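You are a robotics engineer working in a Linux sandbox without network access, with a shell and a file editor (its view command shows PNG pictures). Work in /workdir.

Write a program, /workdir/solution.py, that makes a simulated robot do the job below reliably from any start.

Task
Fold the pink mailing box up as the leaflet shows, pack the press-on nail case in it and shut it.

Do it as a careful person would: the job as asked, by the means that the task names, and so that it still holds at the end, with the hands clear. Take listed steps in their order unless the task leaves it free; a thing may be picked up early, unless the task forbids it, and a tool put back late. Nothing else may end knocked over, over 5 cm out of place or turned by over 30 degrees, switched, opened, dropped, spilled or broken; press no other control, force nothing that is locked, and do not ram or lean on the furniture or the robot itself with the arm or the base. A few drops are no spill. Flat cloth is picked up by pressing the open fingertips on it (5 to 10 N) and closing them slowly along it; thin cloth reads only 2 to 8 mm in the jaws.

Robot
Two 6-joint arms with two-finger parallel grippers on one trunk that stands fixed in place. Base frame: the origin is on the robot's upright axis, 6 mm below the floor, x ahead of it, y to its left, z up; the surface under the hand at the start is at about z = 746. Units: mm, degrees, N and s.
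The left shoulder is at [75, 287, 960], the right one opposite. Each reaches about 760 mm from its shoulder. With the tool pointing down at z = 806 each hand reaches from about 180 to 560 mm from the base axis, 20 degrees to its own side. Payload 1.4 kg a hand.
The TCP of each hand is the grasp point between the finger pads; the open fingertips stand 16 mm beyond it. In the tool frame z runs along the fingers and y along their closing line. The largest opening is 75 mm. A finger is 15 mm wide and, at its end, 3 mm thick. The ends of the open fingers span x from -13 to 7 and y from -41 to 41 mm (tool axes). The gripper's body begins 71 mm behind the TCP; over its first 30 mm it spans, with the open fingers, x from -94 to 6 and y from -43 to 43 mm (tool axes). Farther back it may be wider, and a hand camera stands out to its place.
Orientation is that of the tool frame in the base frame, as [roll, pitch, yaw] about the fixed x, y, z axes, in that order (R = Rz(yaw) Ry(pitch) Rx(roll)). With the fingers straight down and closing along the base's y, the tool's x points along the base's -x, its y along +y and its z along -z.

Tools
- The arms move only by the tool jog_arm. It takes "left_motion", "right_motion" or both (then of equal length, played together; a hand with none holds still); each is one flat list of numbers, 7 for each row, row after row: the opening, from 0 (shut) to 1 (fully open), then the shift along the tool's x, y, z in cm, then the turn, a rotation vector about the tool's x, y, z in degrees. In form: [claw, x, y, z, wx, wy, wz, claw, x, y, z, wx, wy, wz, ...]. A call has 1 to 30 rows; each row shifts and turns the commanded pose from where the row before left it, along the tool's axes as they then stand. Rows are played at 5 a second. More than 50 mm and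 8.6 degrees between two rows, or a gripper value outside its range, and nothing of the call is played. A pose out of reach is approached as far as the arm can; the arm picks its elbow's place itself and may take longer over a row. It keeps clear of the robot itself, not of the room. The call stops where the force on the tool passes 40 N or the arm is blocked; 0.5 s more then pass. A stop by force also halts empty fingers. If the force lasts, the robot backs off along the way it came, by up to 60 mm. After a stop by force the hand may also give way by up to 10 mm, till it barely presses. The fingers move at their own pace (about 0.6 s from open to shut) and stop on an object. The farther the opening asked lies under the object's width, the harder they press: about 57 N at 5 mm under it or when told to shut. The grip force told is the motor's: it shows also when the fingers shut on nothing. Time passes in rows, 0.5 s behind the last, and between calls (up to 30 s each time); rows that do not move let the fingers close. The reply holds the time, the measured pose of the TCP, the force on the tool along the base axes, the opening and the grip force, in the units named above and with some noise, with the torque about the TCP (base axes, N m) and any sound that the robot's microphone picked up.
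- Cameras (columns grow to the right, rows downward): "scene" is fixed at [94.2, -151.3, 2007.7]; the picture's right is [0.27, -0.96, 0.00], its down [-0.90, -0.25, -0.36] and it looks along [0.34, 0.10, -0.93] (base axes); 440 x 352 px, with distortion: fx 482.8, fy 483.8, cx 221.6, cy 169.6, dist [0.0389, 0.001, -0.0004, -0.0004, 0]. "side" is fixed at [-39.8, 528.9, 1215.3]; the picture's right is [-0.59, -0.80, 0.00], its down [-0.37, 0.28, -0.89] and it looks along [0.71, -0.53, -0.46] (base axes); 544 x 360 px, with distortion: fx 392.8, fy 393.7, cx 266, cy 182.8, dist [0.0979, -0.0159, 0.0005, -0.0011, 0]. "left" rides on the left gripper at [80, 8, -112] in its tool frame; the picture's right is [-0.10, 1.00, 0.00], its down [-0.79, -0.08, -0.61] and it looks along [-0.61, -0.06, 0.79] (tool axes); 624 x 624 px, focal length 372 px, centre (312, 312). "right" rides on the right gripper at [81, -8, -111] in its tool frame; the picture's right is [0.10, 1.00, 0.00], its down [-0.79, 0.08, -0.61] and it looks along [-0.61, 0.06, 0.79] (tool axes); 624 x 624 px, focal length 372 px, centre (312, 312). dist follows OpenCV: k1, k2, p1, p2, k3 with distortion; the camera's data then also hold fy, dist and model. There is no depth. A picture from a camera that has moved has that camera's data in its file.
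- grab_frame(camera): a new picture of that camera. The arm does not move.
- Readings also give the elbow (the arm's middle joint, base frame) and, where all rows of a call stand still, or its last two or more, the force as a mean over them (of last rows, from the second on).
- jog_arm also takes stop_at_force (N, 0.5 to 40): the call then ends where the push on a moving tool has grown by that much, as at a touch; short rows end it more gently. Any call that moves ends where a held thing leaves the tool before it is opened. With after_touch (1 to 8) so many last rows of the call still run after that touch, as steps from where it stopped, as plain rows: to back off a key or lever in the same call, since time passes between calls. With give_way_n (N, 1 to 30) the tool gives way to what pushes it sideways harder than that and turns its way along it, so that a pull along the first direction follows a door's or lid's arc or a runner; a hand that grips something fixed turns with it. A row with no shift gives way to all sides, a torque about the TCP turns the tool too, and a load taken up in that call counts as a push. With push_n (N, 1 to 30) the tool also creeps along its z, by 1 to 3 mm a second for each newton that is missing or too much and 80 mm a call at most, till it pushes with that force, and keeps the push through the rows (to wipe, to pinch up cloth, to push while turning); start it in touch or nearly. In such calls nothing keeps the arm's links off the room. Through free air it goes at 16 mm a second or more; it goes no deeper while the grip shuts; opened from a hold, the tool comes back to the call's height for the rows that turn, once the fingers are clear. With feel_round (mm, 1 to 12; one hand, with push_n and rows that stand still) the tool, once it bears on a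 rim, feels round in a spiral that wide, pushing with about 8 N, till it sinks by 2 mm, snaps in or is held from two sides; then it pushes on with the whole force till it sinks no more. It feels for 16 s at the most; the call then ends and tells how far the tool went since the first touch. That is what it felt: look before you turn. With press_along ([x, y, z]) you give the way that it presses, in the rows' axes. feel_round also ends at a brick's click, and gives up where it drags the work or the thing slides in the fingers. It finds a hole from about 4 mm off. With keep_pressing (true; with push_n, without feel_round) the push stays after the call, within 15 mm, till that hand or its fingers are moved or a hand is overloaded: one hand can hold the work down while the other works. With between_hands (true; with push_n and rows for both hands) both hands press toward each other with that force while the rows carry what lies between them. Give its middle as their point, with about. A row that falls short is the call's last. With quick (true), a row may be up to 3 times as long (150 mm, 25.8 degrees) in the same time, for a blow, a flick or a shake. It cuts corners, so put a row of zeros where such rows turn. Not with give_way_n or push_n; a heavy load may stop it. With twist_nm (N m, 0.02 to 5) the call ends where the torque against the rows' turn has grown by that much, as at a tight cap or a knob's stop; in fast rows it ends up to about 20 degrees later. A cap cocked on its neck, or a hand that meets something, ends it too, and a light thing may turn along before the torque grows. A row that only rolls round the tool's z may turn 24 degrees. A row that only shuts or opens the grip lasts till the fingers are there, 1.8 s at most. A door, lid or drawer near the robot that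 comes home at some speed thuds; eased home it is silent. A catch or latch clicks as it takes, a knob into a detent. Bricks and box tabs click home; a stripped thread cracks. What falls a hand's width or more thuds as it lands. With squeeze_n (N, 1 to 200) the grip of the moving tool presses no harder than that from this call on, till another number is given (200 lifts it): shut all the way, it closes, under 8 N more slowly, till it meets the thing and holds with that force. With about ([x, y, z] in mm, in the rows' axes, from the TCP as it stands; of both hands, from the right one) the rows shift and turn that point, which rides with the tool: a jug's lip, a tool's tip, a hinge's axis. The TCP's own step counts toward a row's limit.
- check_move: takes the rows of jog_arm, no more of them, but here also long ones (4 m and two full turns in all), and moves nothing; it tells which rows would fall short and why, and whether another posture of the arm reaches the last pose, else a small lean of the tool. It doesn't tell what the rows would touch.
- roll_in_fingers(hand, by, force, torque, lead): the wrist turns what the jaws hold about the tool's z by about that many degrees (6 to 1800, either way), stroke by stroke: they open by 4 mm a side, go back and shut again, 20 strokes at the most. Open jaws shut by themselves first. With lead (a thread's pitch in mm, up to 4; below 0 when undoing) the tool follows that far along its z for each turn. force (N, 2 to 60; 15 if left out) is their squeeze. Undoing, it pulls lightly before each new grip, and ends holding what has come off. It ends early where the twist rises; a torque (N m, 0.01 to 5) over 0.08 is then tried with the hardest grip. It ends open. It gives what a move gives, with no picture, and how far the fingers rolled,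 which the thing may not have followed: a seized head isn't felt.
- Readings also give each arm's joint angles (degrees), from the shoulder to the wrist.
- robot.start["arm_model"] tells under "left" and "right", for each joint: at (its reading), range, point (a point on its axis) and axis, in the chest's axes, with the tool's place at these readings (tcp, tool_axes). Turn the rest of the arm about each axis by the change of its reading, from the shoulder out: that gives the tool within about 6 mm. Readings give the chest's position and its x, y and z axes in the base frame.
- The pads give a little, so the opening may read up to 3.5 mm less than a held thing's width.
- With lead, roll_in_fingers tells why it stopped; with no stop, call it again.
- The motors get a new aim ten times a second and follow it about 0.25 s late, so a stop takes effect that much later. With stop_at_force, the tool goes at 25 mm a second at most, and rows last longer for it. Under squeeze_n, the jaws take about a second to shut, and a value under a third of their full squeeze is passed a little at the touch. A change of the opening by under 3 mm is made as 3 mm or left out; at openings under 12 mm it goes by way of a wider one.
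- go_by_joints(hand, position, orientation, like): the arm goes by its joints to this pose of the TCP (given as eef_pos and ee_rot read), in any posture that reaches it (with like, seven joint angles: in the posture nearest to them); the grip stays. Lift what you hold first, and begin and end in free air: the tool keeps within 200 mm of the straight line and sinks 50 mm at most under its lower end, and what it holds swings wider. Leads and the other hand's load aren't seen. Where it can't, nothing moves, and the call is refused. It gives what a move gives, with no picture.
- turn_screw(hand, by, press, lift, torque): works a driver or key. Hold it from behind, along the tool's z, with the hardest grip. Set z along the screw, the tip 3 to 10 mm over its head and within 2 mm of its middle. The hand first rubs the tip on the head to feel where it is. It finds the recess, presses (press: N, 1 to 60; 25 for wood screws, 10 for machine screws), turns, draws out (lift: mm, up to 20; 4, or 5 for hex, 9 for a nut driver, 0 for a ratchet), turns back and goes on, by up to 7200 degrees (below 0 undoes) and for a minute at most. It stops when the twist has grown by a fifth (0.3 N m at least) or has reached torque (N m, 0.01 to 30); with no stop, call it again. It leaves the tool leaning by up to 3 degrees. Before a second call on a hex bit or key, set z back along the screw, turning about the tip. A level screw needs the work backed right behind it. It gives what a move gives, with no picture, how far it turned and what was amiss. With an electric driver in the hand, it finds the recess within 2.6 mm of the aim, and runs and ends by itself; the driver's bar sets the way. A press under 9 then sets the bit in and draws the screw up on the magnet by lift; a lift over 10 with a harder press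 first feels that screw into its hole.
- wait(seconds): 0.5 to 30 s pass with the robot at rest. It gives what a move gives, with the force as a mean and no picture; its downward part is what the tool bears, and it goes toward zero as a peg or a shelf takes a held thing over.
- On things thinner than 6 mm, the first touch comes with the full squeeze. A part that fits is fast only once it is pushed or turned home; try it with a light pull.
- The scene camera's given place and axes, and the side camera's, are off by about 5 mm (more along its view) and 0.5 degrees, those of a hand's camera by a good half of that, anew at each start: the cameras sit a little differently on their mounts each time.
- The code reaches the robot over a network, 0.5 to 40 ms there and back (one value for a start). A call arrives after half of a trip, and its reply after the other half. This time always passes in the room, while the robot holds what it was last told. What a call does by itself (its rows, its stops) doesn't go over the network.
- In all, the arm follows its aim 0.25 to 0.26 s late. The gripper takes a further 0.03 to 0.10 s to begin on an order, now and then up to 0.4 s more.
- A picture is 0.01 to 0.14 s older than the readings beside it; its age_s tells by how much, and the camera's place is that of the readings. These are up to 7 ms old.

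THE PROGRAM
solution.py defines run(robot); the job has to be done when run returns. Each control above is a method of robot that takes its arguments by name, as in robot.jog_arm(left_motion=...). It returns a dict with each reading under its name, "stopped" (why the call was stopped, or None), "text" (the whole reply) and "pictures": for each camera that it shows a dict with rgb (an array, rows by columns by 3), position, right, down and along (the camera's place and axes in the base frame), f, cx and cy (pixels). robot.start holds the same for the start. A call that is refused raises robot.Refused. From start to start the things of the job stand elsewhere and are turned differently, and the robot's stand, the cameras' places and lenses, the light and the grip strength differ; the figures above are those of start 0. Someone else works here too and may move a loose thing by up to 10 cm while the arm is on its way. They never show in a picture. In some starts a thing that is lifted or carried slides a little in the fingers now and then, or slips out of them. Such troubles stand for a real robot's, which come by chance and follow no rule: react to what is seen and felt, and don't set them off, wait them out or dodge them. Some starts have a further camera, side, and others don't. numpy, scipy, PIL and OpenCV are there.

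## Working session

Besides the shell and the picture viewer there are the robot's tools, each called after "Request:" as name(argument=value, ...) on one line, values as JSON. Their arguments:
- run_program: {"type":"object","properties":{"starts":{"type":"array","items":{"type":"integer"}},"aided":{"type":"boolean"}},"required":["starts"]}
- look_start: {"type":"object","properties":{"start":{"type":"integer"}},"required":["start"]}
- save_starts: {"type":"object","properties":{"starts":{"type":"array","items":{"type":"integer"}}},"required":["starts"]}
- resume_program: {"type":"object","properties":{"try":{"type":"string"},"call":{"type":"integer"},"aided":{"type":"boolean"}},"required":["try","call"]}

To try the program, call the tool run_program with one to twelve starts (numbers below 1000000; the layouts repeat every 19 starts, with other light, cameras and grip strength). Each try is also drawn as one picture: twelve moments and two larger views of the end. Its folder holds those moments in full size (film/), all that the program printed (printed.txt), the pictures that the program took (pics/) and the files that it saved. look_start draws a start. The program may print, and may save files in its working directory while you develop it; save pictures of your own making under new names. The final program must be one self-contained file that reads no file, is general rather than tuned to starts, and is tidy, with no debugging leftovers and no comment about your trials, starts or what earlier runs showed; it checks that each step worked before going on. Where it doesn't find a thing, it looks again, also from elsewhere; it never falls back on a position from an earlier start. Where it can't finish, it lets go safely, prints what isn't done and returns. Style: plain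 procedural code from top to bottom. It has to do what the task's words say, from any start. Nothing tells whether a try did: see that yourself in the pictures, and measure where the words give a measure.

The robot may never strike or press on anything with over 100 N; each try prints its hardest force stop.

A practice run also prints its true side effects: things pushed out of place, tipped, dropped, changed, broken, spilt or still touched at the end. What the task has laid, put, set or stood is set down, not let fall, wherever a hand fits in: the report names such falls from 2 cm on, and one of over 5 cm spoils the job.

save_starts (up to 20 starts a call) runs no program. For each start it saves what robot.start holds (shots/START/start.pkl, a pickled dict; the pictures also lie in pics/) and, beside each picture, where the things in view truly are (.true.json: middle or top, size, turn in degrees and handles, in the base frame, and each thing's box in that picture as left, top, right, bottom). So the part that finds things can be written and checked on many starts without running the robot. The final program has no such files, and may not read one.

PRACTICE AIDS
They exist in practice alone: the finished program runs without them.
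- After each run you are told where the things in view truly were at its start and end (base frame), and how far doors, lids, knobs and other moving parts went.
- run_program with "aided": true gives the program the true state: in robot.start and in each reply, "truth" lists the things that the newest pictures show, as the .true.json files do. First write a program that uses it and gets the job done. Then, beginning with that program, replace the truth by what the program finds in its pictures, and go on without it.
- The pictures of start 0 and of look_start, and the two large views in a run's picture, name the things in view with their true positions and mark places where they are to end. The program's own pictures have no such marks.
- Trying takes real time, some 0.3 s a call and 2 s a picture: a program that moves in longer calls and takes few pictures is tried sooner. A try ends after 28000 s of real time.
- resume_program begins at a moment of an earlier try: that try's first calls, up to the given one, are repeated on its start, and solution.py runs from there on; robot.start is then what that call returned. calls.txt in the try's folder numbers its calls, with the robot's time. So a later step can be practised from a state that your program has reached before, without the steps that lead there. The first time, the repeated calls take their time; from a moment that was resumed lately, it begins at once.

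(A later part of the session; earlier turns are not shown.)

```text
truly, at the end (base frame, mm): pink mailing box middle [423.0, -20.0, 751.0], turned 19.0 degrees; press-on nail case middle [421.0, -12.0, 763.0], turned 21.0 degrees; pink mailing box inside top [423.0, -18.0, 752.0], turned 19.0 degrees; pink mailing box left front ear middle [388.0, -101.0, 772.0], turned to 89.5 degrees (shut 90.0, open 0.0); pink mailing box wall top middle [445.0, -82.0, 794.0], turned to 88.9 degrees (shut 90.0, open 0.0); pink mailing box left side middle [341.0, -48.0, 772.0], turned to 89.3 degrees (shut 90.0, open 0.0); pink mailing box front wall middle [446.0, -86.0, 772.0], turned to 89.3 degrees (shut 90.0, open 0.0); pink mailing box left lid wing middle [346.0, -41.0, 776.0], turned to 96.4 degrees (shut 90.0, open 0.0); pink mailing box inner wall middle [443.0, -79.0, 773.0], turned to 90.2 degrees (shut 90.0, open 0.0); pink mailing box lid flap middle [442.0, -75.0, 774.0], turned to 85.5 degrees (shut 90.0, open 0.0); pink mailing box back wall middle [401.0, 47.0, 772.0], turned to 87.2 degrees (shut 90.0, open 0.0); pink mailing box left back ear middle [343.0, 23.0, 772.0], turned to 89.3 degrees (shut 90.0, open 0.0); pink mailing box right back ear middle [461.0, 63.0, 772.0], turned to 89.3 degrees (shut 90.0, open 0.0); pink mailing box lid middle [421.0, -13.0, 792.0], turned to 94.0 degrees (shut 90.0, open 0.0); pink mailing box right front ear middle [501.0, -63.0, 772.0], turned to 89.5 degrees (shut 90.0, open 0.0); leaflet middle [639.0, 425.0, 882.0], turned -44.0 degrees
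truly, parts that move: pink mailing box right side turns from 90 (shut) to 0 (open) degrees: 0 at the start, 0 to 139.7 on the way, 89.4 at the end; pink mailing box right front ear turns from 90 (shut) to 0 (open) degrees: -0 at the start, -10.7 to 172 on the way, 89.5 at the end; pink mailing box front wall turns from 90 (shut) to 0 (open) degrees: -0 at the start, -0.1 to 92.1 on the way, 89.3 at the end; pink mailing box right back ear turns from 90 (shut) to 0 (open) degrees: 0 at the start, -10.9 to 172 on the way, 89.3 at the end; pink mailing box wall top turns from 90 (shut) to 0 (open) degrees: -0 at the start, -0.2 to 92.8 on the way, 88.9 at the end; pink mailing box inner wall turns from 90 (shut) to 0 (open) degrees: 0 at the start, 0 to 128.3 on the way, 90.2 at the end; pink mailing box back wall turns from 90 (shut) to 0 (open) degrees: -0 at the start, -0.6 to 90.7 on the way, 87.2 at the end; pink mailing box right lid wing turns from 90 (shut) to 0 (open) degrees: 0 at the start, 0 to 172 on the way, 98.6 at the end
Trouble with the first side: left hand, stopped in row 12 (left hand): the force on the tool passed its limit at 40 N (the readings are from after the stop); the commanded pose is now the measured one
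end | b 87 l 94 f 86 w 96 99 e 89 89 s 89 89 t 89 [423. -20. 750.  19.]

start 35: the program ran to its end; ended at 1030 s after 515 calls; force stops 1, the hardest at 40 N; side effects: none; picture: runs/093_start35/film.png
truly, at the start (base frame, mm): pink mailing box middle [347.0, 76.0, 744.0], turned 40.0 degrees; press-on nail case middle [381.0, -203.0, 754.0], turned 118.0 degrees; pink mailing box inside top [346.0, 77.0, 746.0], turned 40.0 degrees; pink mailing box right back ear middle [371.0, 214.0, 744.0], turned to 0.0 degrees (shut 90.0, open 0.0); pink mailing box right side middle [429.0, 146.0, 744.0], turned to 0.0 degrees (shut 90.0, open 0.0); pink mailing box back wall middle [288.0, 145.0, 744.0], turned to -0.0 degrees (shut 90.0, open 0.0); pink mailing box right lid wing middle [306.0, 276.0, 744.0], turned to 0.0 degrees (shut 90.0, open 0.0); pink mailing box lid middle [233.0, 210.0, 744.0], turned to 0.0 degrees (shut 90.0, open 0.0); pink mailing box right front ear middle [489.0, 75.0, 744.0], turned to -0.0 degrees (shut 90.0, open 0.0); pink mailing box front wall middle [406.0, 7.0, 744.0], turned to -0.0 degrees (shut 90.0, open 0.0); pink mailing box left back ear middle [206.0, 74.0, 744.0], turned to 0.0 degrees (shut 90.0, open 0.0); pink mailing box left side middle [265.0, 6.0, 744.0], turned to 0.0 degrees (shut 90.0, open 0.0); pink mailing box wall top middle [422.0, -12.0, 744.0], turned to -0.0 degrees (shut 90.0, open 0.0); pink mailing box left lid wing middle [156.0, 148.0, 744.0], turned to 0.0 degrees (shut 90.0, open 0.0); pink mailing box lid flap middle [180.0, 272.0, 744.0], turned to 0.0 degrees (shut 90.0, open 0.0); pink mailing box inner wall middle [438.0, -31.0, 744.0], turned to 0.0 degrees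 (shut 90.0, open 0.0)
truly, at the end (base frame, mm): pink mailing box middle [422.0, -26.0, 744.0], turned 15.0 degrees; press-on nail case middle [420.0, -20.0, 757.0], turned -166.0 degrees; pink mailing box inside top [421.0, -24.0, 746.0], turned 15.0 degrees; pink mailing box left front ear middle [381.0, -105.0, 766.0], turned to 89.5 degrees (shut 90.0, open 0.0); pink mailing box wall top middle [439.0, -90.0, 787.0], turned to 86.4 degrees (shut 90.0, open 0.0); pink mailing box front wall middle [440.0, -93.0, 766.0], turned to 89.3 degrees (shut 90.0, open 0.0); pink mailing box inner wall middle [438.0, -86.0, 766.0], turned to 92.6 degrees (shut 90.0, open 0.0); pink mailing box lid flap middle [437.0, -82.0, 768.0], turned to 85.7 degrees (shut 90.0, open 0.0); pink mailing box left side middle [338.0, -48.0, 766.0], turned to 89.3 degrees (shut 90.0, open 0.0); pink mailing box left lid wing middle [343.0, -42.0, 770.0], turned to 95.9 degrees (shut 90.0, open 0.0); pink mailing box back wall middle [404.0, 42.0, 766.0], turned to 87.2 degrees (shut 90.0, open 0.0); pink mailing box left back ear middle [345.0, 22.0, 766.0], turned to 89.5 degrees (shut 90.0, open 0.0); pink mailing box lid middle [420.0, -19.0, 786.0], turned to 93.8 degrees (shut 90.0, open 0.0); pink mailing box right back ear middle [465.0, 54.0, 766.0], turned to 89.5 degrees (shut 90.0, open 0.0); pink mailing box right front ear middle [496.0, -74.0, 766.0], turned to 89.5 degrees (shut 90.0, open 0.0); leaflet middle [668.0, 216.0, 875.0], turned -60.0 degrees
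truly, parts that move: pink mailing box right back ear turns from 90 (shut) to 0 (open) degrees: 0 at the start, -10.6 to 172 on the way, 89.5 at the end; pink mailing box right side turns from 90 (shut) to 0 (open) degrees: 0 at the start, 0 to 139.1 on the way, 89.3 at the end; pink mailing box back wall turns from 90 (shut) to 0 (open) degrees: -0 at the start, -0.6 to 90.7 on the way, 87.2 at the end; pink mailing box right lid wing turns from 90 (shut) to 0 (open) degrees: 0 at the start, 0 to 172 on the way, 95.1 at the end; pink mailing box lid turns from 90 (shut) to 0 (open) degrees: 0 at the start, 0 to 93.8 on the way, 93.8 at the end; pink mailing box right front ear turns from 90 (shut) to 0 (open) degrees: -0 at the start, -10.4 to 172 on the way, 89.5 at the end; pink mailing box front wall turns from 90 (shut) to 0 (open) degrees: -0 at the start, -0.3 to 91.7 on the way, 89.3 at the end; pink mailing box left back ear turns from 90 (shut) to 0 (open) degrees: 0 at the start, -8.5 to 172 on the way, 89.5 at the end
Trouble with making room: right hand, stopped in row 6 (right hand): the force on the tool passed its limit at 40 N (the readings are from after the stop); the commanded pose is now the measured one
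Trouble with making room: the case does not keep still
end | b 87 l 94 f 86 w 96 95 e 90 90 s 89 89 t 86 [422. -26. 742.  15.]

start 37: the program ran to its end; ended at 269 s after 129 calls; force stops 1, the hardest at 40 N; side effects: none; picture: runs/093_start37/film.png
truly, at the start (base frame, mm): pink mailing box middle [474.0, 229.0, 734.0], turned 64.0 degrees; press-on nail case middle [647.0, -19.0, 743.0], turned -146.0 degrees; pink mailing box inside top [473.0, 230.0, 735.0], turned 64.0 degrees; pink mailing box lid middle [315.0, 306.0, 734.0], turned to 0.0 degrees (shut 90.0, open 0.0); pink mailing box back wall middle [392.0, 269.0, 734.0], turned to -0.0 degrees (shut 90.0, open 0.0); pink mailing box left lid wing middle [270.0, 219.0, 734.0], turned to 0.0 degrees (shut 90.0, open 0.0); pink mailing box left back ear middle [346.0, 171.0, 734.0], turned to 0.0 degrees (shut 90.0, open 0.0); pink mailing box lid flap middle [242.0, 341.0, 734.0], turned to 0.0 degrees (shut 90.0, open 0.0); pink mailing box right lid wing middle [356.0, 395.0, 734.0], turned to 0.0 degrees (shut 90.0, open 0.0); pink mailing box right back ear middle [440.0, 366.0, 734.0], turned to 0.0 degrees (shut 90.0, open 0.0); pink mailing box left side middle [427.0, 132.0, 734.0], turned to 0.0 degrees (shut 90.0, open 0.0); pink mailing box right side middle [521.0, 327.0, 734.0], turned to 0.0 degrees (shut 90.0, open 0.0); pink mailing box front wall middle [556.0, 190.0, 734.0], turned to -0.0 degrees (shut 90.0, open 0.0); pink mailing box left front ear middle [511.0, 92.0, 734.0], turned to -0.0 degrees (shut 90.0, open 0.0); pink mailing box wall top middle [578.0, 179.0, 734.0], turned to -0.0 degrees (shut 90.0, open 0.0); pink mailing box right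 front ear middle [605.0, 286.0, 734.0], turned to -0.0 degrees (shut 90.0, open 0.0)
truly, at the end (base frame, mm): pink mailing box middle [438.0, 79.0, 734.0], turned 22.0 degrees; press-on nail case middle [647.0, -29.0, 743.0], turned -145.0 degrees; pink mailing box inside top [437.0, 81.0, 735.0], turned 22.0 degrees; pink mailing box lid flap middle [340.0, 317.0, 734.0], turned to -0.0 degrees (shut 90.0, open 0.0); pink mailing box lid middle [370.0, 242.0, 734.0], turned to 0.1 degrees (shut 90.0, open 0.0); pink mailing box left lid wing middle [279.0, 207.0, 734.0], turned to 0.1 degrees (shut 90.0, open 0.0); pink mailing box right lid wing middle [460.0, 282.0, 734.0], turned to 0.0 degrees (shut 90.0, open 0.0); pink mailing box left back ear middle [308.0, 123.0, 747.0], turned to -0.1 degrees (shut 90.0, open 0.0); pink mailing box back wall middle [403.0, 163.0, 734.0], turned to -0.0 degrees (shut 90.0, open 0.0); pink mailing box right back ear middle [503.0, 204.0, 734.0], turned to 0.1 degrees (shut 90.0, open 0.0); pink mailing box left side middle [342.0, 40.0, 747.0], turned to 37.7 degrees (shut 90.0, open 0.0); pink mailing box left front ear middle [377.0, -46.0, 747.0], turned to -0.2 degrees (shut 90.0, open 0.0); pink mailing box right side middle [538.0, 121.0, 734.0], turned to 0.1 degrees (shut 90.0, open 0.0); leaflet middle [655.0, 460.0, 865.0], turned -60.0 degrees; pink mailing box inner wall middle [491.0, -50.0, 734.0], turned to 0.0 degrees (shut 90.0, open 0.0); pink mailing box wall top middle [482.0, -28.0, 734.0], turned to 0.0 degrees (shut 90.0, open 0.0)
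truly, parts that move: pink mailing box lid turns from 90 (shut) to 0 (open) degrees: 0 at the start, 0 to 0.1 on the way, 0.1 at the end; pink mailing box back wall turns from 90 (shut) to 0 (open) degrees: -0 at the start, -0.2 to -0 on the way, -0 at the end; pink mailing box left lid wing turns from 90 (shut) to 0 (open) degrees: 0 at the start, 0 to 0.1 on the way, 0.1 at the end; pink mailing box left back ear turns from 90 (shut) to 0 (open) degrees: 0 at the start, -0.1 to 0 on the way, -0.1 at the end; pink mailing box lid flap turns from 90 (shut) to 0 (open) degrees: 0 at the start, 0 to 0 on the way, -0 at the end; pink mailing box right lid wing turns from 90 (shut) to 0 (open) degrees: 0 at the start, 0 to 0 on the way, 0 at the end; pink mailing box right back ear turns from 90 (shut) to 0 (open) degrees: 0 at the start, 0 to 0.1 on the way, 0.1 at the end; pink mailing box left side turns from 90 (shut) to 0 (open) degrees: 0 at the start, 0 to 78.5 on the way, 37.7 at the end
Trouble with the right hand's survey: right hand, row 30 (row 30: the arm would meet the other arm; short by 5.0 mm and 7.0 degrees)
While letting go: right hand, row 2 (row 2: the arm would meet the other arm; short by 12.0 mm and 0.0 degrees)
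Trouble with the right hand's survey: right hand, row 22 (row 22: the arm would meet the other arm; short by 4.0 mm and 6.0 degrees)
While letting go: right hand, row 1 (row 1: the arm would meet the other arm; short by 12.0 mm and 1.0 degrees)
Trouble with the first side: left hand, stopped in row 12 (left hand): the force on the tool passed its limit at 40 N (the readings are from after the stop); the commanded pose is now the measured one
Trouble with the left hand's survey: left hand, row 13 (row 13: the arm would meet the robot's body; short by 8.0 mm and 3.0 degrees)
Trouble with the left hand's survey: left hand, row 2 (row 2: the arm would meet the robot's body; short by 4.0 mm and 1.0 degrees)
end | b -0 l 0 f -0 w 0 0 e -0 0 s 38 0 t 0 [438.  79. 732.  20.]
```

```bash
cd /workdir && ls && wc -l src/*.py && cat build.sh && cat src/a_base.py
```

```text
__pycache__
ak.py
bodyfit.py
build.sh
cal1.py
cal2.py
caps.pkl
col.py
colfit.py
colfit2.py
dev.py
dv.sh
ed.py
ex.py
exp_ears.py
fing.py
fr.py
fr2.py
fw.sh
geo.py
kin.py
lg.py
lg2.py
lg3.py
lg4.py
lg5.py
lg6.py
lg7.py
lib.py
main.py
main_old.py
mont.py
oth.pkl
othfit.py
pics
pl2.py
plan.py
rect.py
rl.py
runs
scan.py
sh.py
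shots
solution.py
sq.sh
src
start0
steps.py
t1.py
t10.py
t11.py
t12.py
t13.py
t14.py
t15.py
t16.py
t2.py
t3.py
t4.py
t5.py
t6.py
t7.py
t8.py
t9.py
tmp
top.py
trk.py
v.py
v2.py
whole.py
  222 src/a_base.py
  321 src/b_see.py
  100 src/c_find.py
  185 src/d_move.py
   82 src/e_shift.py
  332 src/f_fold.py
  120 src/g_case.py
  169 src/h_lid.py
   87 src/z_run.py
 1618 total
cat /workdir/src/[a-z]_*.py > /workdir/main.py
"""Fold the pink mailing box, pack the press-on nail case in it and shut the lid.

Units are mm, degrees and N.  The box frame has its origin under the middle of the
box's base, x toward the right side, y toward the lid and z up.
"""
import itertools
import re
from types import SimpleNamespace

import cv2
import numpy as np
from scipy.spatial.transform import Rotation

S = SimpleNamespace()  # all that is known about the robot and the work
LEFT, RIGHT = HANDS = ('left', 'right')
OTHER = {LEFT: RIGHT, RIGHT: LEFT}


class Balked(Exception):
    """A step could not be carried through."""


def need(condition, trouble):
    if not condition:
        raise Balked(trouble)


# ---------------------------------------------------------------- geometry

def vec(*values):
    return np.array(values, float)


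def sin(a):
    return np.sin(np.radians(a))


def cos(a):
    return np.cos(np.radians(a))


def atan2(y, x):
    return np.degrees(np.arctan2(y, x))


def wrap(a, period=360):
    return (a + period / 2) % period - period / 2


def norm(v):
    return np.linalg.norm(v, axis=-1)


def rx(a):
    return np.array([[1, 0, 0], [0, cos(a), -sin(a)], [0, sin(a), cos(a)]])


def ry(a):
    return np.array([[cos(a), 0, sin(a)], [0, 1, 0], [-sin(a), 0, cos(a)]])


def rz(a):
    return np.array([[cos(a), -sin(a), 0], [sin(a), cos(a), 0], [0, 0, 1]])


def rotation(turn):
    return Rotation.from_rotvec(np.radians(turn)).as_matrix()


def turn_of(R):
    return np.degrees(Rotation.from_matrix(R).as_rotvec())


def block(xs, ys, zs):
    return np.array([(x, y, z) for x in xs for y in ys for z in zs], float)


UP = vec(0, 0, 1)
ZERO = vec(0, 0, 0)
TIP = vec(0, 0, 16)  # between the fingertips, in the tool frame
DOWN = np.diag([-1., 1, -1])


def lean(out, a, fan=0, flip=1):
    """Tool closing along heading out, its body leant by a against out and by fan across it."""
    return rz(out) @ ry(-a) @ rx(fan) @ rz(90 * flip) @ DOWN


def stick(yaw, tilt=21):
    """Tool tilted toward its camera; at 21 degrees the tapered fingers stand upright."""
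    return rz(yaw) @ ry(tilt) @ rz(180) @ DOWN


# ---------------------------------------------------------------- the arms

SIDE = {LEFT: 1, RIGHT: -1}
LOW = vec(-148, -88, 2, -88, 2, -118)
HIGH = vec(173, 118, 175, 88, 178, 118)
PARKED = vec(0, 0, 95, 80, 90, 0)
STIFFNESS = vec(80, 80, 80, 10, 10, 10)  # N m a radian
STICTION = vec(.27, .85, .7, .55, .38, .42)  # degrees by which a joint trails its aim
MOST_STRAIN = vec(2.5, 3, 3, 8, 8, 3)  # degrees by which a joint may be aimed beyond its goal for an unknown load
FLANGE = np.array([[0, 0, 1], [0, 1, 0], [-1, 0, 0.]])
WRIST = vec(-44, 0, -166.3)
HAND_CORNERS = np.array([TIP, [90, 8, -125], [-90, 0, -80], [-45, 60, -90], [-45, -60, -90], WRIST])
TRUNK_X = 180  # no part of a hand may come nearer to the trunk


def chain(hand, q):
    """TCP, tool axes, and a point and an axis for each joint."""
    s = SIDE[hand]
    A = rz(-s * q[0])
    p1 = vec(60, 300 * s, 960)
    p2 = p1 + A @ [20, 0, 0]
    p3 = p2 + A @ ry(q[1]) @ [0, 0, 264]
    p4 = p3 + A @ ry(q[1] + q[2] - 90) @ [245, 0, 60]
    B = A @ ry(q[1] + q[2] + q[3] - 90)
    p5 = p4 + B @ [74, 0, 0]
    R = B @ rz(s * (q[4] - 90)) @ rx(-s * q[5]) @ FLANGE
    axes = [[0, 0, -s], A[:, 1], A[:, 1], A[:, 1], s * B[:, 2], -s * R[:, 2]]
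    return p5 - R @ WRIST, R, np.array([p1, p2, p3, p4, p5, p5]), np.array(axes)


def solve(hand, p, R):
    """Joint readings that truly bring the TCP to (p, R), and the margin (below 0: out of reach)."""
    s = SIDE[hand]
    error = S.x[ARM[hand]]
    W = p + R @ (WRIST - error[TOOL]) - error[MOUNT] - [60, 300 * s, 960]
    swing = atan2(W[..., 1], W[..., 0])
    M = R @ FLANGE.T
    c, n = cos(swing)[..., None], sin(swing)[..., None]
    M0, M1 = c * M[..., 0, :] + n * M[..., 1, :], c * M[..., 1, :] - n * M[..., 0, :]
    pitch = atan2(-M[..., 2, 0], M0[..., 0])
    yaw = np.degrees(np.arcsin(np.clip(M1[..., 0], -1, 1)))
    roll = atan2(-M1[..., 2], M1[..., 1])
    r, z = np.hypot(W[..., 0], W[..., 1]) - 20 - 74 * cos(pitch), W[..., 2] + 74 * sin(pitch)
    span, upper, fore = np.hypot(r, z), 264, 252.24
    elbow = np.degrees(np.arccos(np.clip((span ** 2 - upper ** 2 - fore ** 2) / (2 * upper * fore), -1, 1)))
    lift = atan2(r, z) - atan2(fore * sin(elbow), upper + fore * cos(elbow))
    q = np.stack([-s * swing, lift, elbow + 13.76, pitch - lift - elbow + 76.24, s * yaw + 90, -s * roll], -1)
    q = q - error[OFFSET] - sag(q) @ error[SAG]
    trunk = p[..., 0] + (R[..., 0, :] @ HAND_CORNERS.T).min(-1) - TRUNK_X
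    return q, np.minimum(np.minimum(q - LOW, HIGH - q).min(-1), np.minimum((upper + fore - span) / 2, trunk / 3))


def sag(q):
    """How far the hand's weight bends each of the three pitching joints, up to a factor each."""
    wrist = 130 * sin(q[..., 1] + q[..., 2] + q[..., 3])
    elbow = wrist + 252 * sin(q[..., 1] + q[..., 2] - 13.76)
    levers = np.stack([(elbow + 264 * sin(q[..., 1])) / 300, elbow / 300, wrist / 100], -1)
    return np.eye(6, 3, -1) * levers[..., None, :]


def balls(hand, q, opening):
    """Middles and radii of balls that stand for the hand, its camera, the wrist and the forearm."""
    p, R, (_, _, elbow, bend, wrist, _), axes = chain(hand, q)
    on_hand = [(-44, 0, -95, 28), (*WRIST, 34), (92, 0, -128, 24), (45, 0, -125, 10)]
    for y in (1, -1):
        on_hand += [(0, y * opening / 2, 8, 6), (-18, y * (opening / 2 + 4), -25, 10),
                    (-5, y * 48, -68, 8), (-48, y * 48, -62, 8), (-88, y * 48, -68, 12)]
    on_hand, out = np.array(on_hand), 70 * SIDE[hand] * axes[4]
    on_arm = [wrist + out, (wrist + bend) / 2 + out, bend, (2 * bend + elbow) / 3]
    return np.r_[p + on_hand[:, :3] @ R.T, on_arm], np.r_[on_hand[:, 3], 34, 30, 51, 35]


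def clearance(a, b):
    return (norm(a[0][:, None] - b[0]) - a[1][:, None] - b[1]).min()


def true_pose(hand, q):
    error = S.x[ARM[hand]]
    p, R = chain(hand, q + error[OFFSET] + sag(q) @ error[SAG])[:2]
    return p + R @ error[TOOL] + error[MOUNT], R


def read_pose(hand):
    R = Rotation.from_euler('xyz', S.reply[hand + '_ee_rot'], degrees=True).as_matrix()
    return vec(*S.reply[hand + '_eef_pos']), R


def joints(hand):
    return np.delete(vec(*S.reply[hand + '_joint angles']), 2)


def width(hand):
    return S.reply[hand + '_gripper_width']


# ---------------------------------------------------------------- the estimate
# One Kalman filter (S.x, S.cov) holds the errors of both arms and the pose of the box.

OFFSET, MOUNT, TOOL, CAMERA, SAG = slice(0, 6), slice(6, 9), slice(9, 12), slice(12, 15), slice(15, 18)
ARM = {LEFT: slice(0, 18), RIGHT: slice(18, 36)}
BOX = slice(36, 40)  # x, y, z, yaw
ARM_MEAN = np.r_[np.zeros(15), .5, .3, .8]
ARM_SPREAD = np.r_[1, 1, 1, 2.2, 2.5, 2.5, [4.5] * 3, [2] * 3, [.35] * 3, [.3] * 3]


def box():
    return S.x[BOX][:3].copy(), rz(S.x[BOX][3])


def loosen(mm, deg):
    """The box may have slid by about this much."""
    S.cov[BOX, BOX] += np.diag(vec(mm, mm, 0, deg) ** 2)


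def apparent_motion(hand):
    """How the box seems to shift and turn in a hand's camera: per entry of S.x, and by chance."""
    q = joints(hand)
    p, R, points, axes = chain(hand, q)
    o = box()[0]

    def about(axes, points):
        return np.r_[np.radians(np.cross(axes, o - points)).T, axes.T]

    by_joints, by_camera, by_shift = about(axes, points), about(R.T, p + R @ TIP), np.eye(6, 3)
    G = np.zeros((6, len(S.x)))
    G[:, ARM[hand]] = -np.c_[by_joints, by_shift, by_shift @ R, by_camera, by_joints @ sag(q)]
    G[:, BOX] = np.eye(6)[:, [0, 1, 2, 5]]
    chance = np.c_[.8 * by_shift, .25 * by_camera]
    return G, chance @ chance.T
```

```bash
cd /workdir && cat src/d_move.py
```

```text
# ---------------------------------------------------------------- moving
# Moves are queued as joint positions.  S.q is where the joints are meant to come to rest; the aim
# that is sent lies beyond it, by the joints' stiction and by their give under the wanted force.

def drop_moves():
    for hand in HANDS:
        S.q[hand], S.heading[hand], S.force[hand], S.strain[hand] = joints(hand), 0, ZERO, 0
        S.last[hand], S.queue = (S.q[hand], S.opening[hand]), []


def reset_aims():
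    """Make each arm's aim its present pose, so that the next rows start from a known one."""
    for hand in HANDS:
        S.aim[hand] = read_pose(hand)
        try:
            S.reply = S.robot.go_by_joints(hand=hand, position=S.reply[hand + '_eef_pos'],
                                           orientation=S.reply[hand + '_ee_rot'], like=S.reply[hand + '_joint angles'])
        except S.robot.Refused:
            pass


def between(a, b, point, count):
    """Poses from a to b along which a point of the tool goes straight."""
    start, end, turn = a[0] + a[1] @ point, b[0] + b[1] @ point, turn_of(a[1].T @ b[1])
    turned = [(t, a[1] @ rotation(turn * t)) for t in np.arange(1, count + 1) / count]
    return [(start + (end - start) * t - R @ point, R) for t, R in turned]


def rows_needed(a, b, point, mm, deg):
    return int(max(norm(b[0] - a[0] + (b[1] - a[1]) @ point) / mm, norm(turn_of(a[1].T @ b[1])) / deg)) + 1


def play(hand, squeeze=None):
    """Send the queued rows.  Card that springs from the fingers ends a call, but not the move."""
    queued, S.queue = S.queue, []
    options = {'squeeze_n': squeeze} if squeeze else {}
    while queued:
        rows, sent = [], []
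        while queued and len(rows) < 30:
            (p0, R0), pose = S.aim[hand], chain(hand, queued[0][0])[:2]
            count = rows_needed(S.aim[hand], pose, ZERO, 48, 8.3)
            S.aim[hand] = p, R = between(S.aim[hand], pose, ZERO, count)[0]
            rows.append([np.clip(queued[0][1] / 75, 0, 1), *(R0.T @ (p - p0) / 10), *turn_of(R0.T @ R)])
            sent.append(queued)
            queued = queued[count == 1:]
        S.reply = S.robot.jog_arm(**{hand + '_motion': np.ravel(rows).tolist()}, **options)
        S.clicked = S.clicked or 'click' in str(S.reply.get('heard'))
        trouble = S.reply['stopped'] or ''.join(S.reply[key] for key in S.reply if 'out of reach' in key)
        if trouble:
            reset_aims()
            sprung = re.search(r'row (\d+).*left the tool', trouble)
            print('  stop', S.robot.n, trouble)  #dev
            if not sprung or S.carrier:
                drop_moves()
                raise Balked(f'{hand} hand, {trouble}')
            S.queue = [S.last[OTHER[hand]]]
            play(OTHER[hand])
            queued = sent[int(sprung[1]) - 1]


def queue(hand, q, force=ZERO, point=TIP, strain=0):
    p, R, points, axes = chain(hand, q)
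    S.heading[hand] = np.clip(S.heading[hand] + (q - S.q[hand]) / .15, -1, 1)
    S.q[hand], S.force[hand], S.strain[hand] = q, force, strain
    give = np.degrees(np.cross(axes, (p + R @ point - points) / 1000) @ force / STIFFNESS)
    S.last[hand] = (q + STICTION * S.heading[hand] + give + strain).clip(LOW, HIGH), S.opening[hand]
    S.queue.append(S.last[hand])


def path(hand, p=None, R=None, opening=None, force=ZERO, point=TIP, mm=30, deg=7, rows=None, wait=0, strain=0):
    """Queue a straight move of a point of the tool; p, R and force are in the box frame."""
    (o, B), start, still = box(), true_pose(hand, S.q[hand]), p is None and R is None
    R = start[1] if R is None else B @ R
    end = (start[0] + start[1] @ point if p is None else o + B @ p) - R @ point, R
    if opening is not None:
        S.opening[hand] = opening
    poses = between(start, end, point, rows or rows_needed(start, end, point, mm, deg))
    force_before, strain_before = S.force[hand], S.strain[hand]
    for i, pose in enumerate(poses + poses[-1:] * wait):
        q = S.q[hand] if still else solve(hand, *pose)[0].clip(LOW, HIGH)
        if solve(hand, *pose)[1] < 0 and i == len(poses) - 1: print('  unreachable', S.robot.n, hand[0], '%.0f' % solve(hand, *pose)[1])  #dev
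        t = min(1, (i + 1) / len(poses))
        queue(hand, q, (1 - t) * force_before + t * B @ force, point, (1 - t) * strain_before + t * strain)


def go(hand, *args, squeeze=None, **options):
    path(hand, *args, **options)
    return play(hand, squeeze)


def at(hand, point=TIP):
    """Where a point of the tool is now, in the box frame."""
    (o, B), (p, R) = box(), true_pose(hand, joints(hand))
    return B.T @ (p + R @ point - o)


def steer(hand, p, R, point=TIP):
    """A short move against springy card: each joint's strain grows with what it fell short last time."""
    strain = S.strain[hand] + .7 * (S.q[hand] - joints(hand))
    go(hand, p, R, point=point, rows=3, strain=strain.clip(-MOST_STRAIN, MOST_STRAIN))


def swing(*stations):
    """Joint positions, row by row, from the first station through the others."""
    return [q for a, b in zip(stations, stations[1:]) for q in np.linspace(a, b, int(np.abs(b - a).max() / 6) + 2)[1:]]


def column(hand, q):
    """Joint positions from q straight up to the travelling height."""
    steps = [q]
    while len(steps) < 14:
        p, R = true_pose(hand, steps[-1])
        if (p + R @ TIP - box()[0])[2] > S.height:
            break
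        q, margin = solve(hand, p + 25 * UP, R)
        steps.append(q if margin > 2 else steps[-1] - [0, 4, 0, 0, 0, 0])
    return steps


def room(hand, q):
    """The least gap between this arm and the other one or what leans back behind the card."""
    other, (normal, offset) = OTHER[hand], S.edges[1]
    middles, radii = arm = balls(hand, q, S.opening[hand])
    behind = middles[:, :2] @ normal - offset + .35 * (middles[:, 2] - box()[0][2]) - radii
    return min(clearance(arm, balls(other, joints(other), width(other))), behind.min())


def posture(hand, p, R, point=TIP):
    o, B = box()
    return solve(hand, o + B @ (p - R @ point), B @ R)


def travel(hand, p, R, opening, point=TIP):
    """Go over the top to a pose in the box frame, by a detour to the side if the other arm is in the way."""
    up, down = column(hand, S.q[hand]), column(hand, posture(hand, p, R, point)[0].clip(LOW, HIGH))[::-1]
    for q in up[1:]:
        queue(hand, q)
    S.opening[hand] = opening
    routes = [swing(up[-1], up[-1] - aside, down[0] - aside, down[0]) for aside in np.outer((0, 10, 20), np.eye(6)[0])]
    for q in max(routes, key=lambda route: min(25, *(room(hand, q) for q in route))) + swing(*down):
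        queue(hand, q)
    play(hand, 30)


def hover(hand, p, R, opening, point=TIP):
    """Go to a pose over the box and check from there where the box is."""
    travel(hand, p, R, opening, point)
    need(look(hand), 'the box is not where it was')
    if norm(at(hand, point) - p) > 12:
        go(hand, p, R, point=point)
        need(look(hand), 'the box is not where it was')


def park(hand):
    if np.abs(S.q[hand] - PARKED).max() > 3:
        for q in swing(*column(hand, S.q[hand]), PARKED):
            queue(hand, q)
        play(hand)


def rate(ways, o, B):
    """How well each way (hand, choice, cost, fingertip poses) is reached with its frame at (o, B)."""
    scores = []
    for hand, _, cost, poses in ways:
        P, Rs = np.array([p - R @ TIP for p, R in poses]), np.array([R for _, R in poses])
        margin = solve(hand, o[..., None, :] + P @ np.swapaxes(B, -1, -2), B[..., None, :, :] @ Rs)[1].min(-1)
        scores.append(np.minimum(margin, 12) + margin / 20 + 3 * np.minimum(margin - 3, 0) - cost)
    return np.array(scores)


def best_way(ways):
    """The hand and choice that are best for reach and leave room to the other arm."""
    tight = [min(15, *(room(hand, posture(hand, *pose)[0]) for pose in poses)) - 15 for hand, _, _, poses in ways]
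    scores = rate(ways, *box()) + np.array(tight) / 2
    if scores.max() < 7: print('  low score %.0f (%.0f)' % (scores.max(), tight[scores.argmax()]))  #dev
    return ways[scores.argmax()][:2]


def lone_way(ways):
    """The best way for a job of one hand; the other one is put aside."""
    hand = ways[rate(ways, *box()).argmax()][0]
    park(OTHER[hand])
    return best_way([way for way in ways if way[0] == hand])
```

```bash
cd /workdir && cat src/e_shift.py src/z_run.py dev.py whole.py
```

```text
# ---------------------------------------------------------------- finding and shifting the work

MIDDLE = vec(0, 56, 0)  # of the flat blank
OUTLINE = whole([(64, -163), (127, -115), (127, 110), (116, 220), (65, 275)])
OVER_TRAY, OVER_LID = 120, 210  # travelling heights
FRONT_VIEW = vec(-45, -110, 105), lean(-90, -55, 10)


def frame_of(pose):
    return vec(*pose[:2], box()[0][2]), rz(pose[2])


def seen_from_box(pose, p, R=DOWN):
    """A tool pose that is given in the frame of a thing at (x, y, yaw), in the box frame."""
    (o, B), (origin, axes) = box(), frame_of(pose)
    return B.T @ (origin + axes @ p - o), B.T @ axes @ R


def views(hand, targets, count):
    """Poses, as unlike each other as may be, from which a hand's camera looks down on the targets."""
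    poses = [(target - R @ vec(0, 0, 88), R) for target in targets
             for R in (rz(yaw) @ ry(tilt) @ rx(fan) @ DOWN
                       for yaw in range(0, 360, 30) for tilt in (-20, 15) for fan in (-25, 0, 25))]
    poses = [(p, R, q) for p, R in poses for q, margin in [posture(hand, p, R)] if margin > 8 and room(hand, q) > 25]
    chosen = sorted(poses, key=lambda pose: norm((pose[2] - PARKED)[4:]) + 60 * pose[1][2, 0])[:1]
    while poses and len(chosen) < count:
        chosen.append(max(poses, key=lambda pose: min(norm((pose[2] - q) * [1, 1, 1, 1, 1, .5]) for _, _, q in chosen)))
    return [pose[:2] for pose in chosen]


def pictures_of_table():
    """The scene camera's picture with the arms aside, then the hand cameras' from here and there."""
    for hand in HANDS:
        park(hand)
    yield picture('scene')
    for hand in (RIGHT, LEFT):
        for x, y in ((380, 250), (520, 250), (500, 60), (350, 60)):
            p, R = seen_from_box((x, y * SIDE[hand], 0), 200 * UP, stick(180, (x - 420) / 6))
            if room(hand, posture(hand, p, R)[0]) > 25:
                travel(hand, p, R, 75)
                yield picture(hand)
        park(hand)


def locate_box():
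    """Find the box afresh: first from afar, then from near."""
    for cam in pictures_of_table():
        if find_box(cam):
            if S.edges is NO_EDGES:
                S.edges = find_edges(cam)
            lid_up = S.height == OVER_LID
            hand = RIGHT if lid_up or box()[0][1] < 0 else LEFT
            park(OTHER[hand])
            for p, R in [FRONT_VIEW] if lid_up else views(hand, [ZERO, MIDDLE, 2 * MIDDLE], 2):
                travel(hand, p, R, 75)
                if look(hand):
                    return True
    return False


def survey(hand):
    """Look the blank over from several sides, which shows the arm's errors."""
    if S.looks[hand] >= 5:
        return True
    park(OTHER[hand])
    seen = []
    for p, R in views(hand, block([0], (-60, 60, 160), [0]), 5):
        travel(hand, p, R, 75)
        seen.append(look(hand))
    return sum(seen) >= len(seen) - 1


def fitted(pose, support, extent):
    """The pose, shifted a little if need be to keep `support` on the table and `extent` off what stands behind."""
    shifts = block(range(-40, 41, 4), range(-80, 81, 4), [0])
    cost = ((shifts / [30, 70, 1]) ** 2).sum(1)
    for (normal, offset), points in zip(S.edges, (support, extent)):
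        gap = (pose + shifts)[:, :2] @ normal + (np.array(points) @ rz(pose[2])[:2, :2].T @ normal).min() - offset
        cost += ((30 - gap).clip(0) / 15) ** 2
    return pose + shifts[cost.argmin()]


# ---------------------------------------------------------------- the job

def set_up(robot):
    S.robot, S.reply = robot, robot.start
    S.x = np.r_[ARM_MEAN, ARM_MEAN, HOME[:2], 740, HOME[2]]
    S.cov = np.diag(np.r_[ARM_SPREAD, ARM_SPREAD, 0, 0, 8, 0] ** 2)
    S.angle, S.guesses, S.looks = dict.fromkeys(NAMES[1:], 0.), [{}], dict.fromkeys(HANDS, 0)
    S.shifts, S.opening = {hand: [] for hand in HANDS}, dict.fromkeys(HANDS, 75)
    S.aim, S.last, S.q, S.heading, S.force, S.strain = {}, {}, {}, {}, {}, {}
    S.edges, S.height, S.cargo, S.carrier, S.packed, S.clicked = NO_EDGES, OVER_TRAY, [], None, False, False
    reset_aims()
    drop_moves()


def let_go():
    """Ease off, open the fingers and take both hands away."""
    S.queue = []
    for hand in sorted(HANDS, key=lambda hand: norm(S.force[hand])) * 2:
        try:
            if S.carrier == hand and width(hand) > 20:
                go(hand, at(hand) * [1, 1, 0] + GRIP, mm=10)
            S.carrier = None if S.carrier == hand else S.carrier
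            if at(hand)[2] < 70:
                go(hand, at(hand), opening=min(75, width(hand) + 25), rows=4, wait=2, squeeze=30)
            park(hand)
        except Balked as trouble:
            print('While letting go:', trouble)


def attempt(title, place, step, *args):
    """Do a step with the box at its place.  If it fails, let go, find the box again and do it anew."""
    S.doubts = [{}]
    for count in range(6):
        try:
            if count and step is not locate_box:
                S.guesses = S.guesses if S.guesses[0] else S.doubts
                need(locate_box(), 'the box is nowhere to be seen')
            if place:
                bring_box(*place)
            need(step(*args), 'it does not look done')
            return
        except Balked as trouble:
            print(f'Trouble with {title}: {trouble}')
            S.dev.state('  trouble')  #dev
            S.dev.troubles += 1  #dev
            if S.dev.troubles > S.dev.patience: raise SystemError('stop')  #dev
            let_go()
    raise Balked(title)


def steps():
    """Title, place (pose, points that bear load, points that need room), function and its arguments."""
    tray = HOME, [(-86, 0), (-30, -95)]
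    inner = HOME, [(-15, -125)]
    return [('finding the blank', None, locate_box),
            ('the left hand\'s survey', None, survey, LEFT),
            ('the right hand\'s survey', None, survey, RIGHT),
            ('making room', None, clear_the_table),
            ('the first side', None, raise_handle),
            ('the left hand\'s survey', tray, survey, LEFT),
            ('the right hand\'s survey', tray, survey, RIGHT),
            ('the left side', tray, fold, 'sideL', 77, 163),
            ('the right side', tray, fold, 'sideR', 77, 163),
            ('the back ears', tray, fold_ears, 1),
            ('the front ears', tray, fold_ears, -1),
            ('the inner wall\'s crease', inner, fold, 'inner', 28, 110),
            ('the front wall', tray, fold_front),
            ('the left wing', LID_PLACE, fold, 'wingL', 88, 178),
            ('the right wing', LID_PLACE, fold, 'wingR', 88, 178),
            ('the lid\'s flap', LID_PLACE, fold, 'flap', 45, 115),
            ('packing the case', LID_PLACE, pack_case),
            ('raising the lid', LID_PLACE, raise_lid),
            ('shutting the lid', None, shut_lid)]


def run(robot):
    set_up(robot)
    remaining = steps()
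    try:
        while remaining:
            attempt(*remaining[0])
            remaining.pop(0)
        let_go()
    except Balked:
        print('Not done:', ', '.join(step[0] for step in remaining))
import os,sys,pickle,numpy as np,cv2
os.system('sh /workdir/build.sh') if 0 else None
import main
from main import *
np.set_printoptions(precision=1,suppress=True,linewidth=200)
TRUE={'front':'front wall','top':'wall top','inner':'inner wall','back':'back wall','lid':'lid','flap':'lid flap'}
for n,w in (('L','left'),('R','right')): TRUE.update({'side'+n:w+' side','fear'+n:w+' front ear','bear'+n:w+' back ear','wing'+n:w+' lid wing'})
class Spy:
    def __init__(s,robot): s.r=robot; s.n=0; s.T={}; s.log=[]; s.Refused=robot.Refused; s.start=robot.start; s.note(robot.start)
    def note(s,r):
        for t in r.get('truth',[]): s.T[t['name'].replace('pink mailing box ','')]=t
    def __getattr__(s,k):
        def call(**kw):
            s.n+=1; r=getattr(s.r,k)(**kw); s.note(r)
            if k!='grab_frame': s.log.append({'n':s.n,**{k:v for k,v in r.items() if k!='pictures'}})
            for key in r:
                if 'sound' in key or 'hear' in key or 'micro' in key: print('  SOUND',s.n,key,r[key])
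            return r
        return call
class Dev:
    s=''; verbose=0; keep=1; troubles=0; patience=3
    def s2(d,t,h=RIGHT): s2('  '+t,h)
    def s4(d,t): s4('  '+str(t))
    def case_error(d):
        c=S.robot.T.get('press-on nail case')
        return np.r_[S.case[:2]-c['centre'][:2],wrap(S.case[2]-c['yaw'],180)] if c else ''
    def angles(d): return {n:S.robot.T[t]['now'] if t in S.robot.T else 0 for n,t in TRUE.items()}
    def truebox(d):
        T=S.robot.T
        if not T: return np.zeros(4)
        p=vec(*T['back wall']['pivot'])-T['front wall']['pivot']; return np.r_[vec(*T['pink mailing box']['centre'])-1.5*UP,atan2(p[1],p[0])-90]
    def add(d,t): d.s+=' '+t
    def flush(d,t): print(t,d.s); d.s=''
    def state(d,*tag):
        print(*tag,'#%d'%S.robot.n,d.truebox().round(),'est',(S.x[BOX]-d.truebox()).round(),' '.join('%s=%.0f(%.0f)'%(n,a,S.angle[n]) for n,a in d.angles().items() if max(abs(a),abs(S.angle[n]))>2.5))
    def looked(d,hand,cam,hidden,f):
        im=cam['rgb'][...,::-1].copy(); n=S.robot.n
        if d.keep: pickle.dump(dict(hand=hand,cam={k:v for k,v in cam.items() if k!='rgb'},true=d.angles(),S=snapshot(),reply={k:v for k,v in S.reply.items() if k!='pictures'}),open('look%03d.pkl'%n,'wb'))
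        if f:
            o,B=box()
            for u in expected_edges(cam,frames({**S.angle,**f.angles},o+f.x[:3],rotation(f.x[3:6])@B),hidden)[2]: cv2.circle(im,tuple(((u-.5)*4).round().astype(int)),4,(0,255,0),-1,cv2.LINE_AA,2)
        cv2.imwrite('look%03d.jpg'%n,im[::-1,::-1] if hand in HANDS else im)
        if not f: print('  look',n,'none')
        elif d.verbose or f.share<.62 or f.count<45: print('  look',n,hand[0],'%.2f %d'%(f.share,f.count),f.x[:6])
def snapshot(): return {k:v for k,v in S.__dict__.items() if k not in('robot','reply','dev')}
def mark(name,loud=0): pickle.dump((S.robot.n,S.robot.T,snapshot()),open(name+'.pkl','wb')); (S.dev.state('MARK',name) if loud else print('  MARK',name,S.robot.n))
def save(): pickle.dump(S.robot.log,open('log.pkl','wb')); open('dev.txt','w').write('\n'.join(LOG)+'\n')
Dev.mark=staticmethod(mark)
def begin(robot,state=None):
    S.dev=Dev(); spy=Spy(robot)
    if not state: return set_up(spy)
    S.robot=spy; S.reply=robot.start
    S.edges,S.carrier,S.packed,S.clicked,S.guesses,S.doubts,S.looks=NO_EDGES,None,False,False,[{}],[{}],dict.fromkeys(HANDS,9)
    S.robot.n,T,d=pickle.load(open('/workdir/runs/'+state+'.pkl','rb')); S.__dict__.update(d); S.robot.T={**T,**S.robot.T}
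    if 'strain' not in d: S.strain=dict.fromkeys(HANDS,0)
    if 'last' not in d: S.last={h:(S.q[h],S.opening[h]) for h in HANDS}
def todo(a=0,b=99,patience=3):
    import traceback
    S.dev.patience=patience
    try:
        for i,st in enumerate(main.steps()):
            if a<=i<b: attempt(*st); mark('s%d'%i); S.dev.state('  done',st[0])
    except Exception as e:
        if not isinstance(e,SystemError): loud(traceback.format_exc()[-700:])
    save()
import builtins
LOG=[]
def loud(*a): builtins.print(*a); LOG.append(' '.join(map(str,a)))
def quiet(*a):
    t=' '.join(map(str,a)); LOG.append(t)
    if not t.startswith('  '): builtins.print(t[:200])
main.print=quiet
def s2(tag,hand=RIGHT):
    A=S.dev.angles(); print(tag,'w%.0f'%width(hand),'F',S.force[hand].dot(box()[1]).round(),'| %.0f %.0f %.0f | s %.0f %.0f e %.0f %.0f'%tuple(A[n] for n in ('front','top','inner','sideL','sideR','fearL','fearR')),S.dev.truebox()[[0,1,3]].round())
def s4(tag):
    A=S.dev.angles(); print(tag,'| b %.0f l %.0f f %.0f w %.0f %.0f e %.0f %.0f s %.0f %.0f t %.0f'%tuple(A[n] for n in ('back','lid','flap','wingL','wingR','bearL','bearR','sideL','sideR','top')),S.dev.truebox().round())
print=quiet

_play=main.play
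def trace(names,every=2,hands=HANDS,zmax=60):
    def play(hand,squeeze=None):
        Q=S.queue
        if hand not in hands or min(S_z(hand,q) for q,_ in Q)>zmax: return _play(hand,squeeze)
        for i in range(0,len(Q),every):
            S.queue=Q[i:i+every]; _play(hand,squeeze); A=S.dev.angles()
            print('    ',S.robot.n,hand[0],at(hand).round(),'w%.0f'%width(hand),' '.join('%.0f'%A[n] for n in names),'F',(box()[1].T@S.reply[hand+'_wrist_force']).round())
    main.play=play if names else _play
def S_z(hand,q):
    p,R=true_pose(hand,q); return (p+R@TIP-box()[0])[2]
def guard(f):
    def run(robot):
        import traceback
        try: f(robot)
        except Exception: loud(traceback.format_exc()[-500:])
        save()
    return run
import sys; sys.path.insert(0,'/workdir')
from dev import *
@guard
def run(robot):
    begin(robot); todo(0,99,4); let_go(); s4('end')
```

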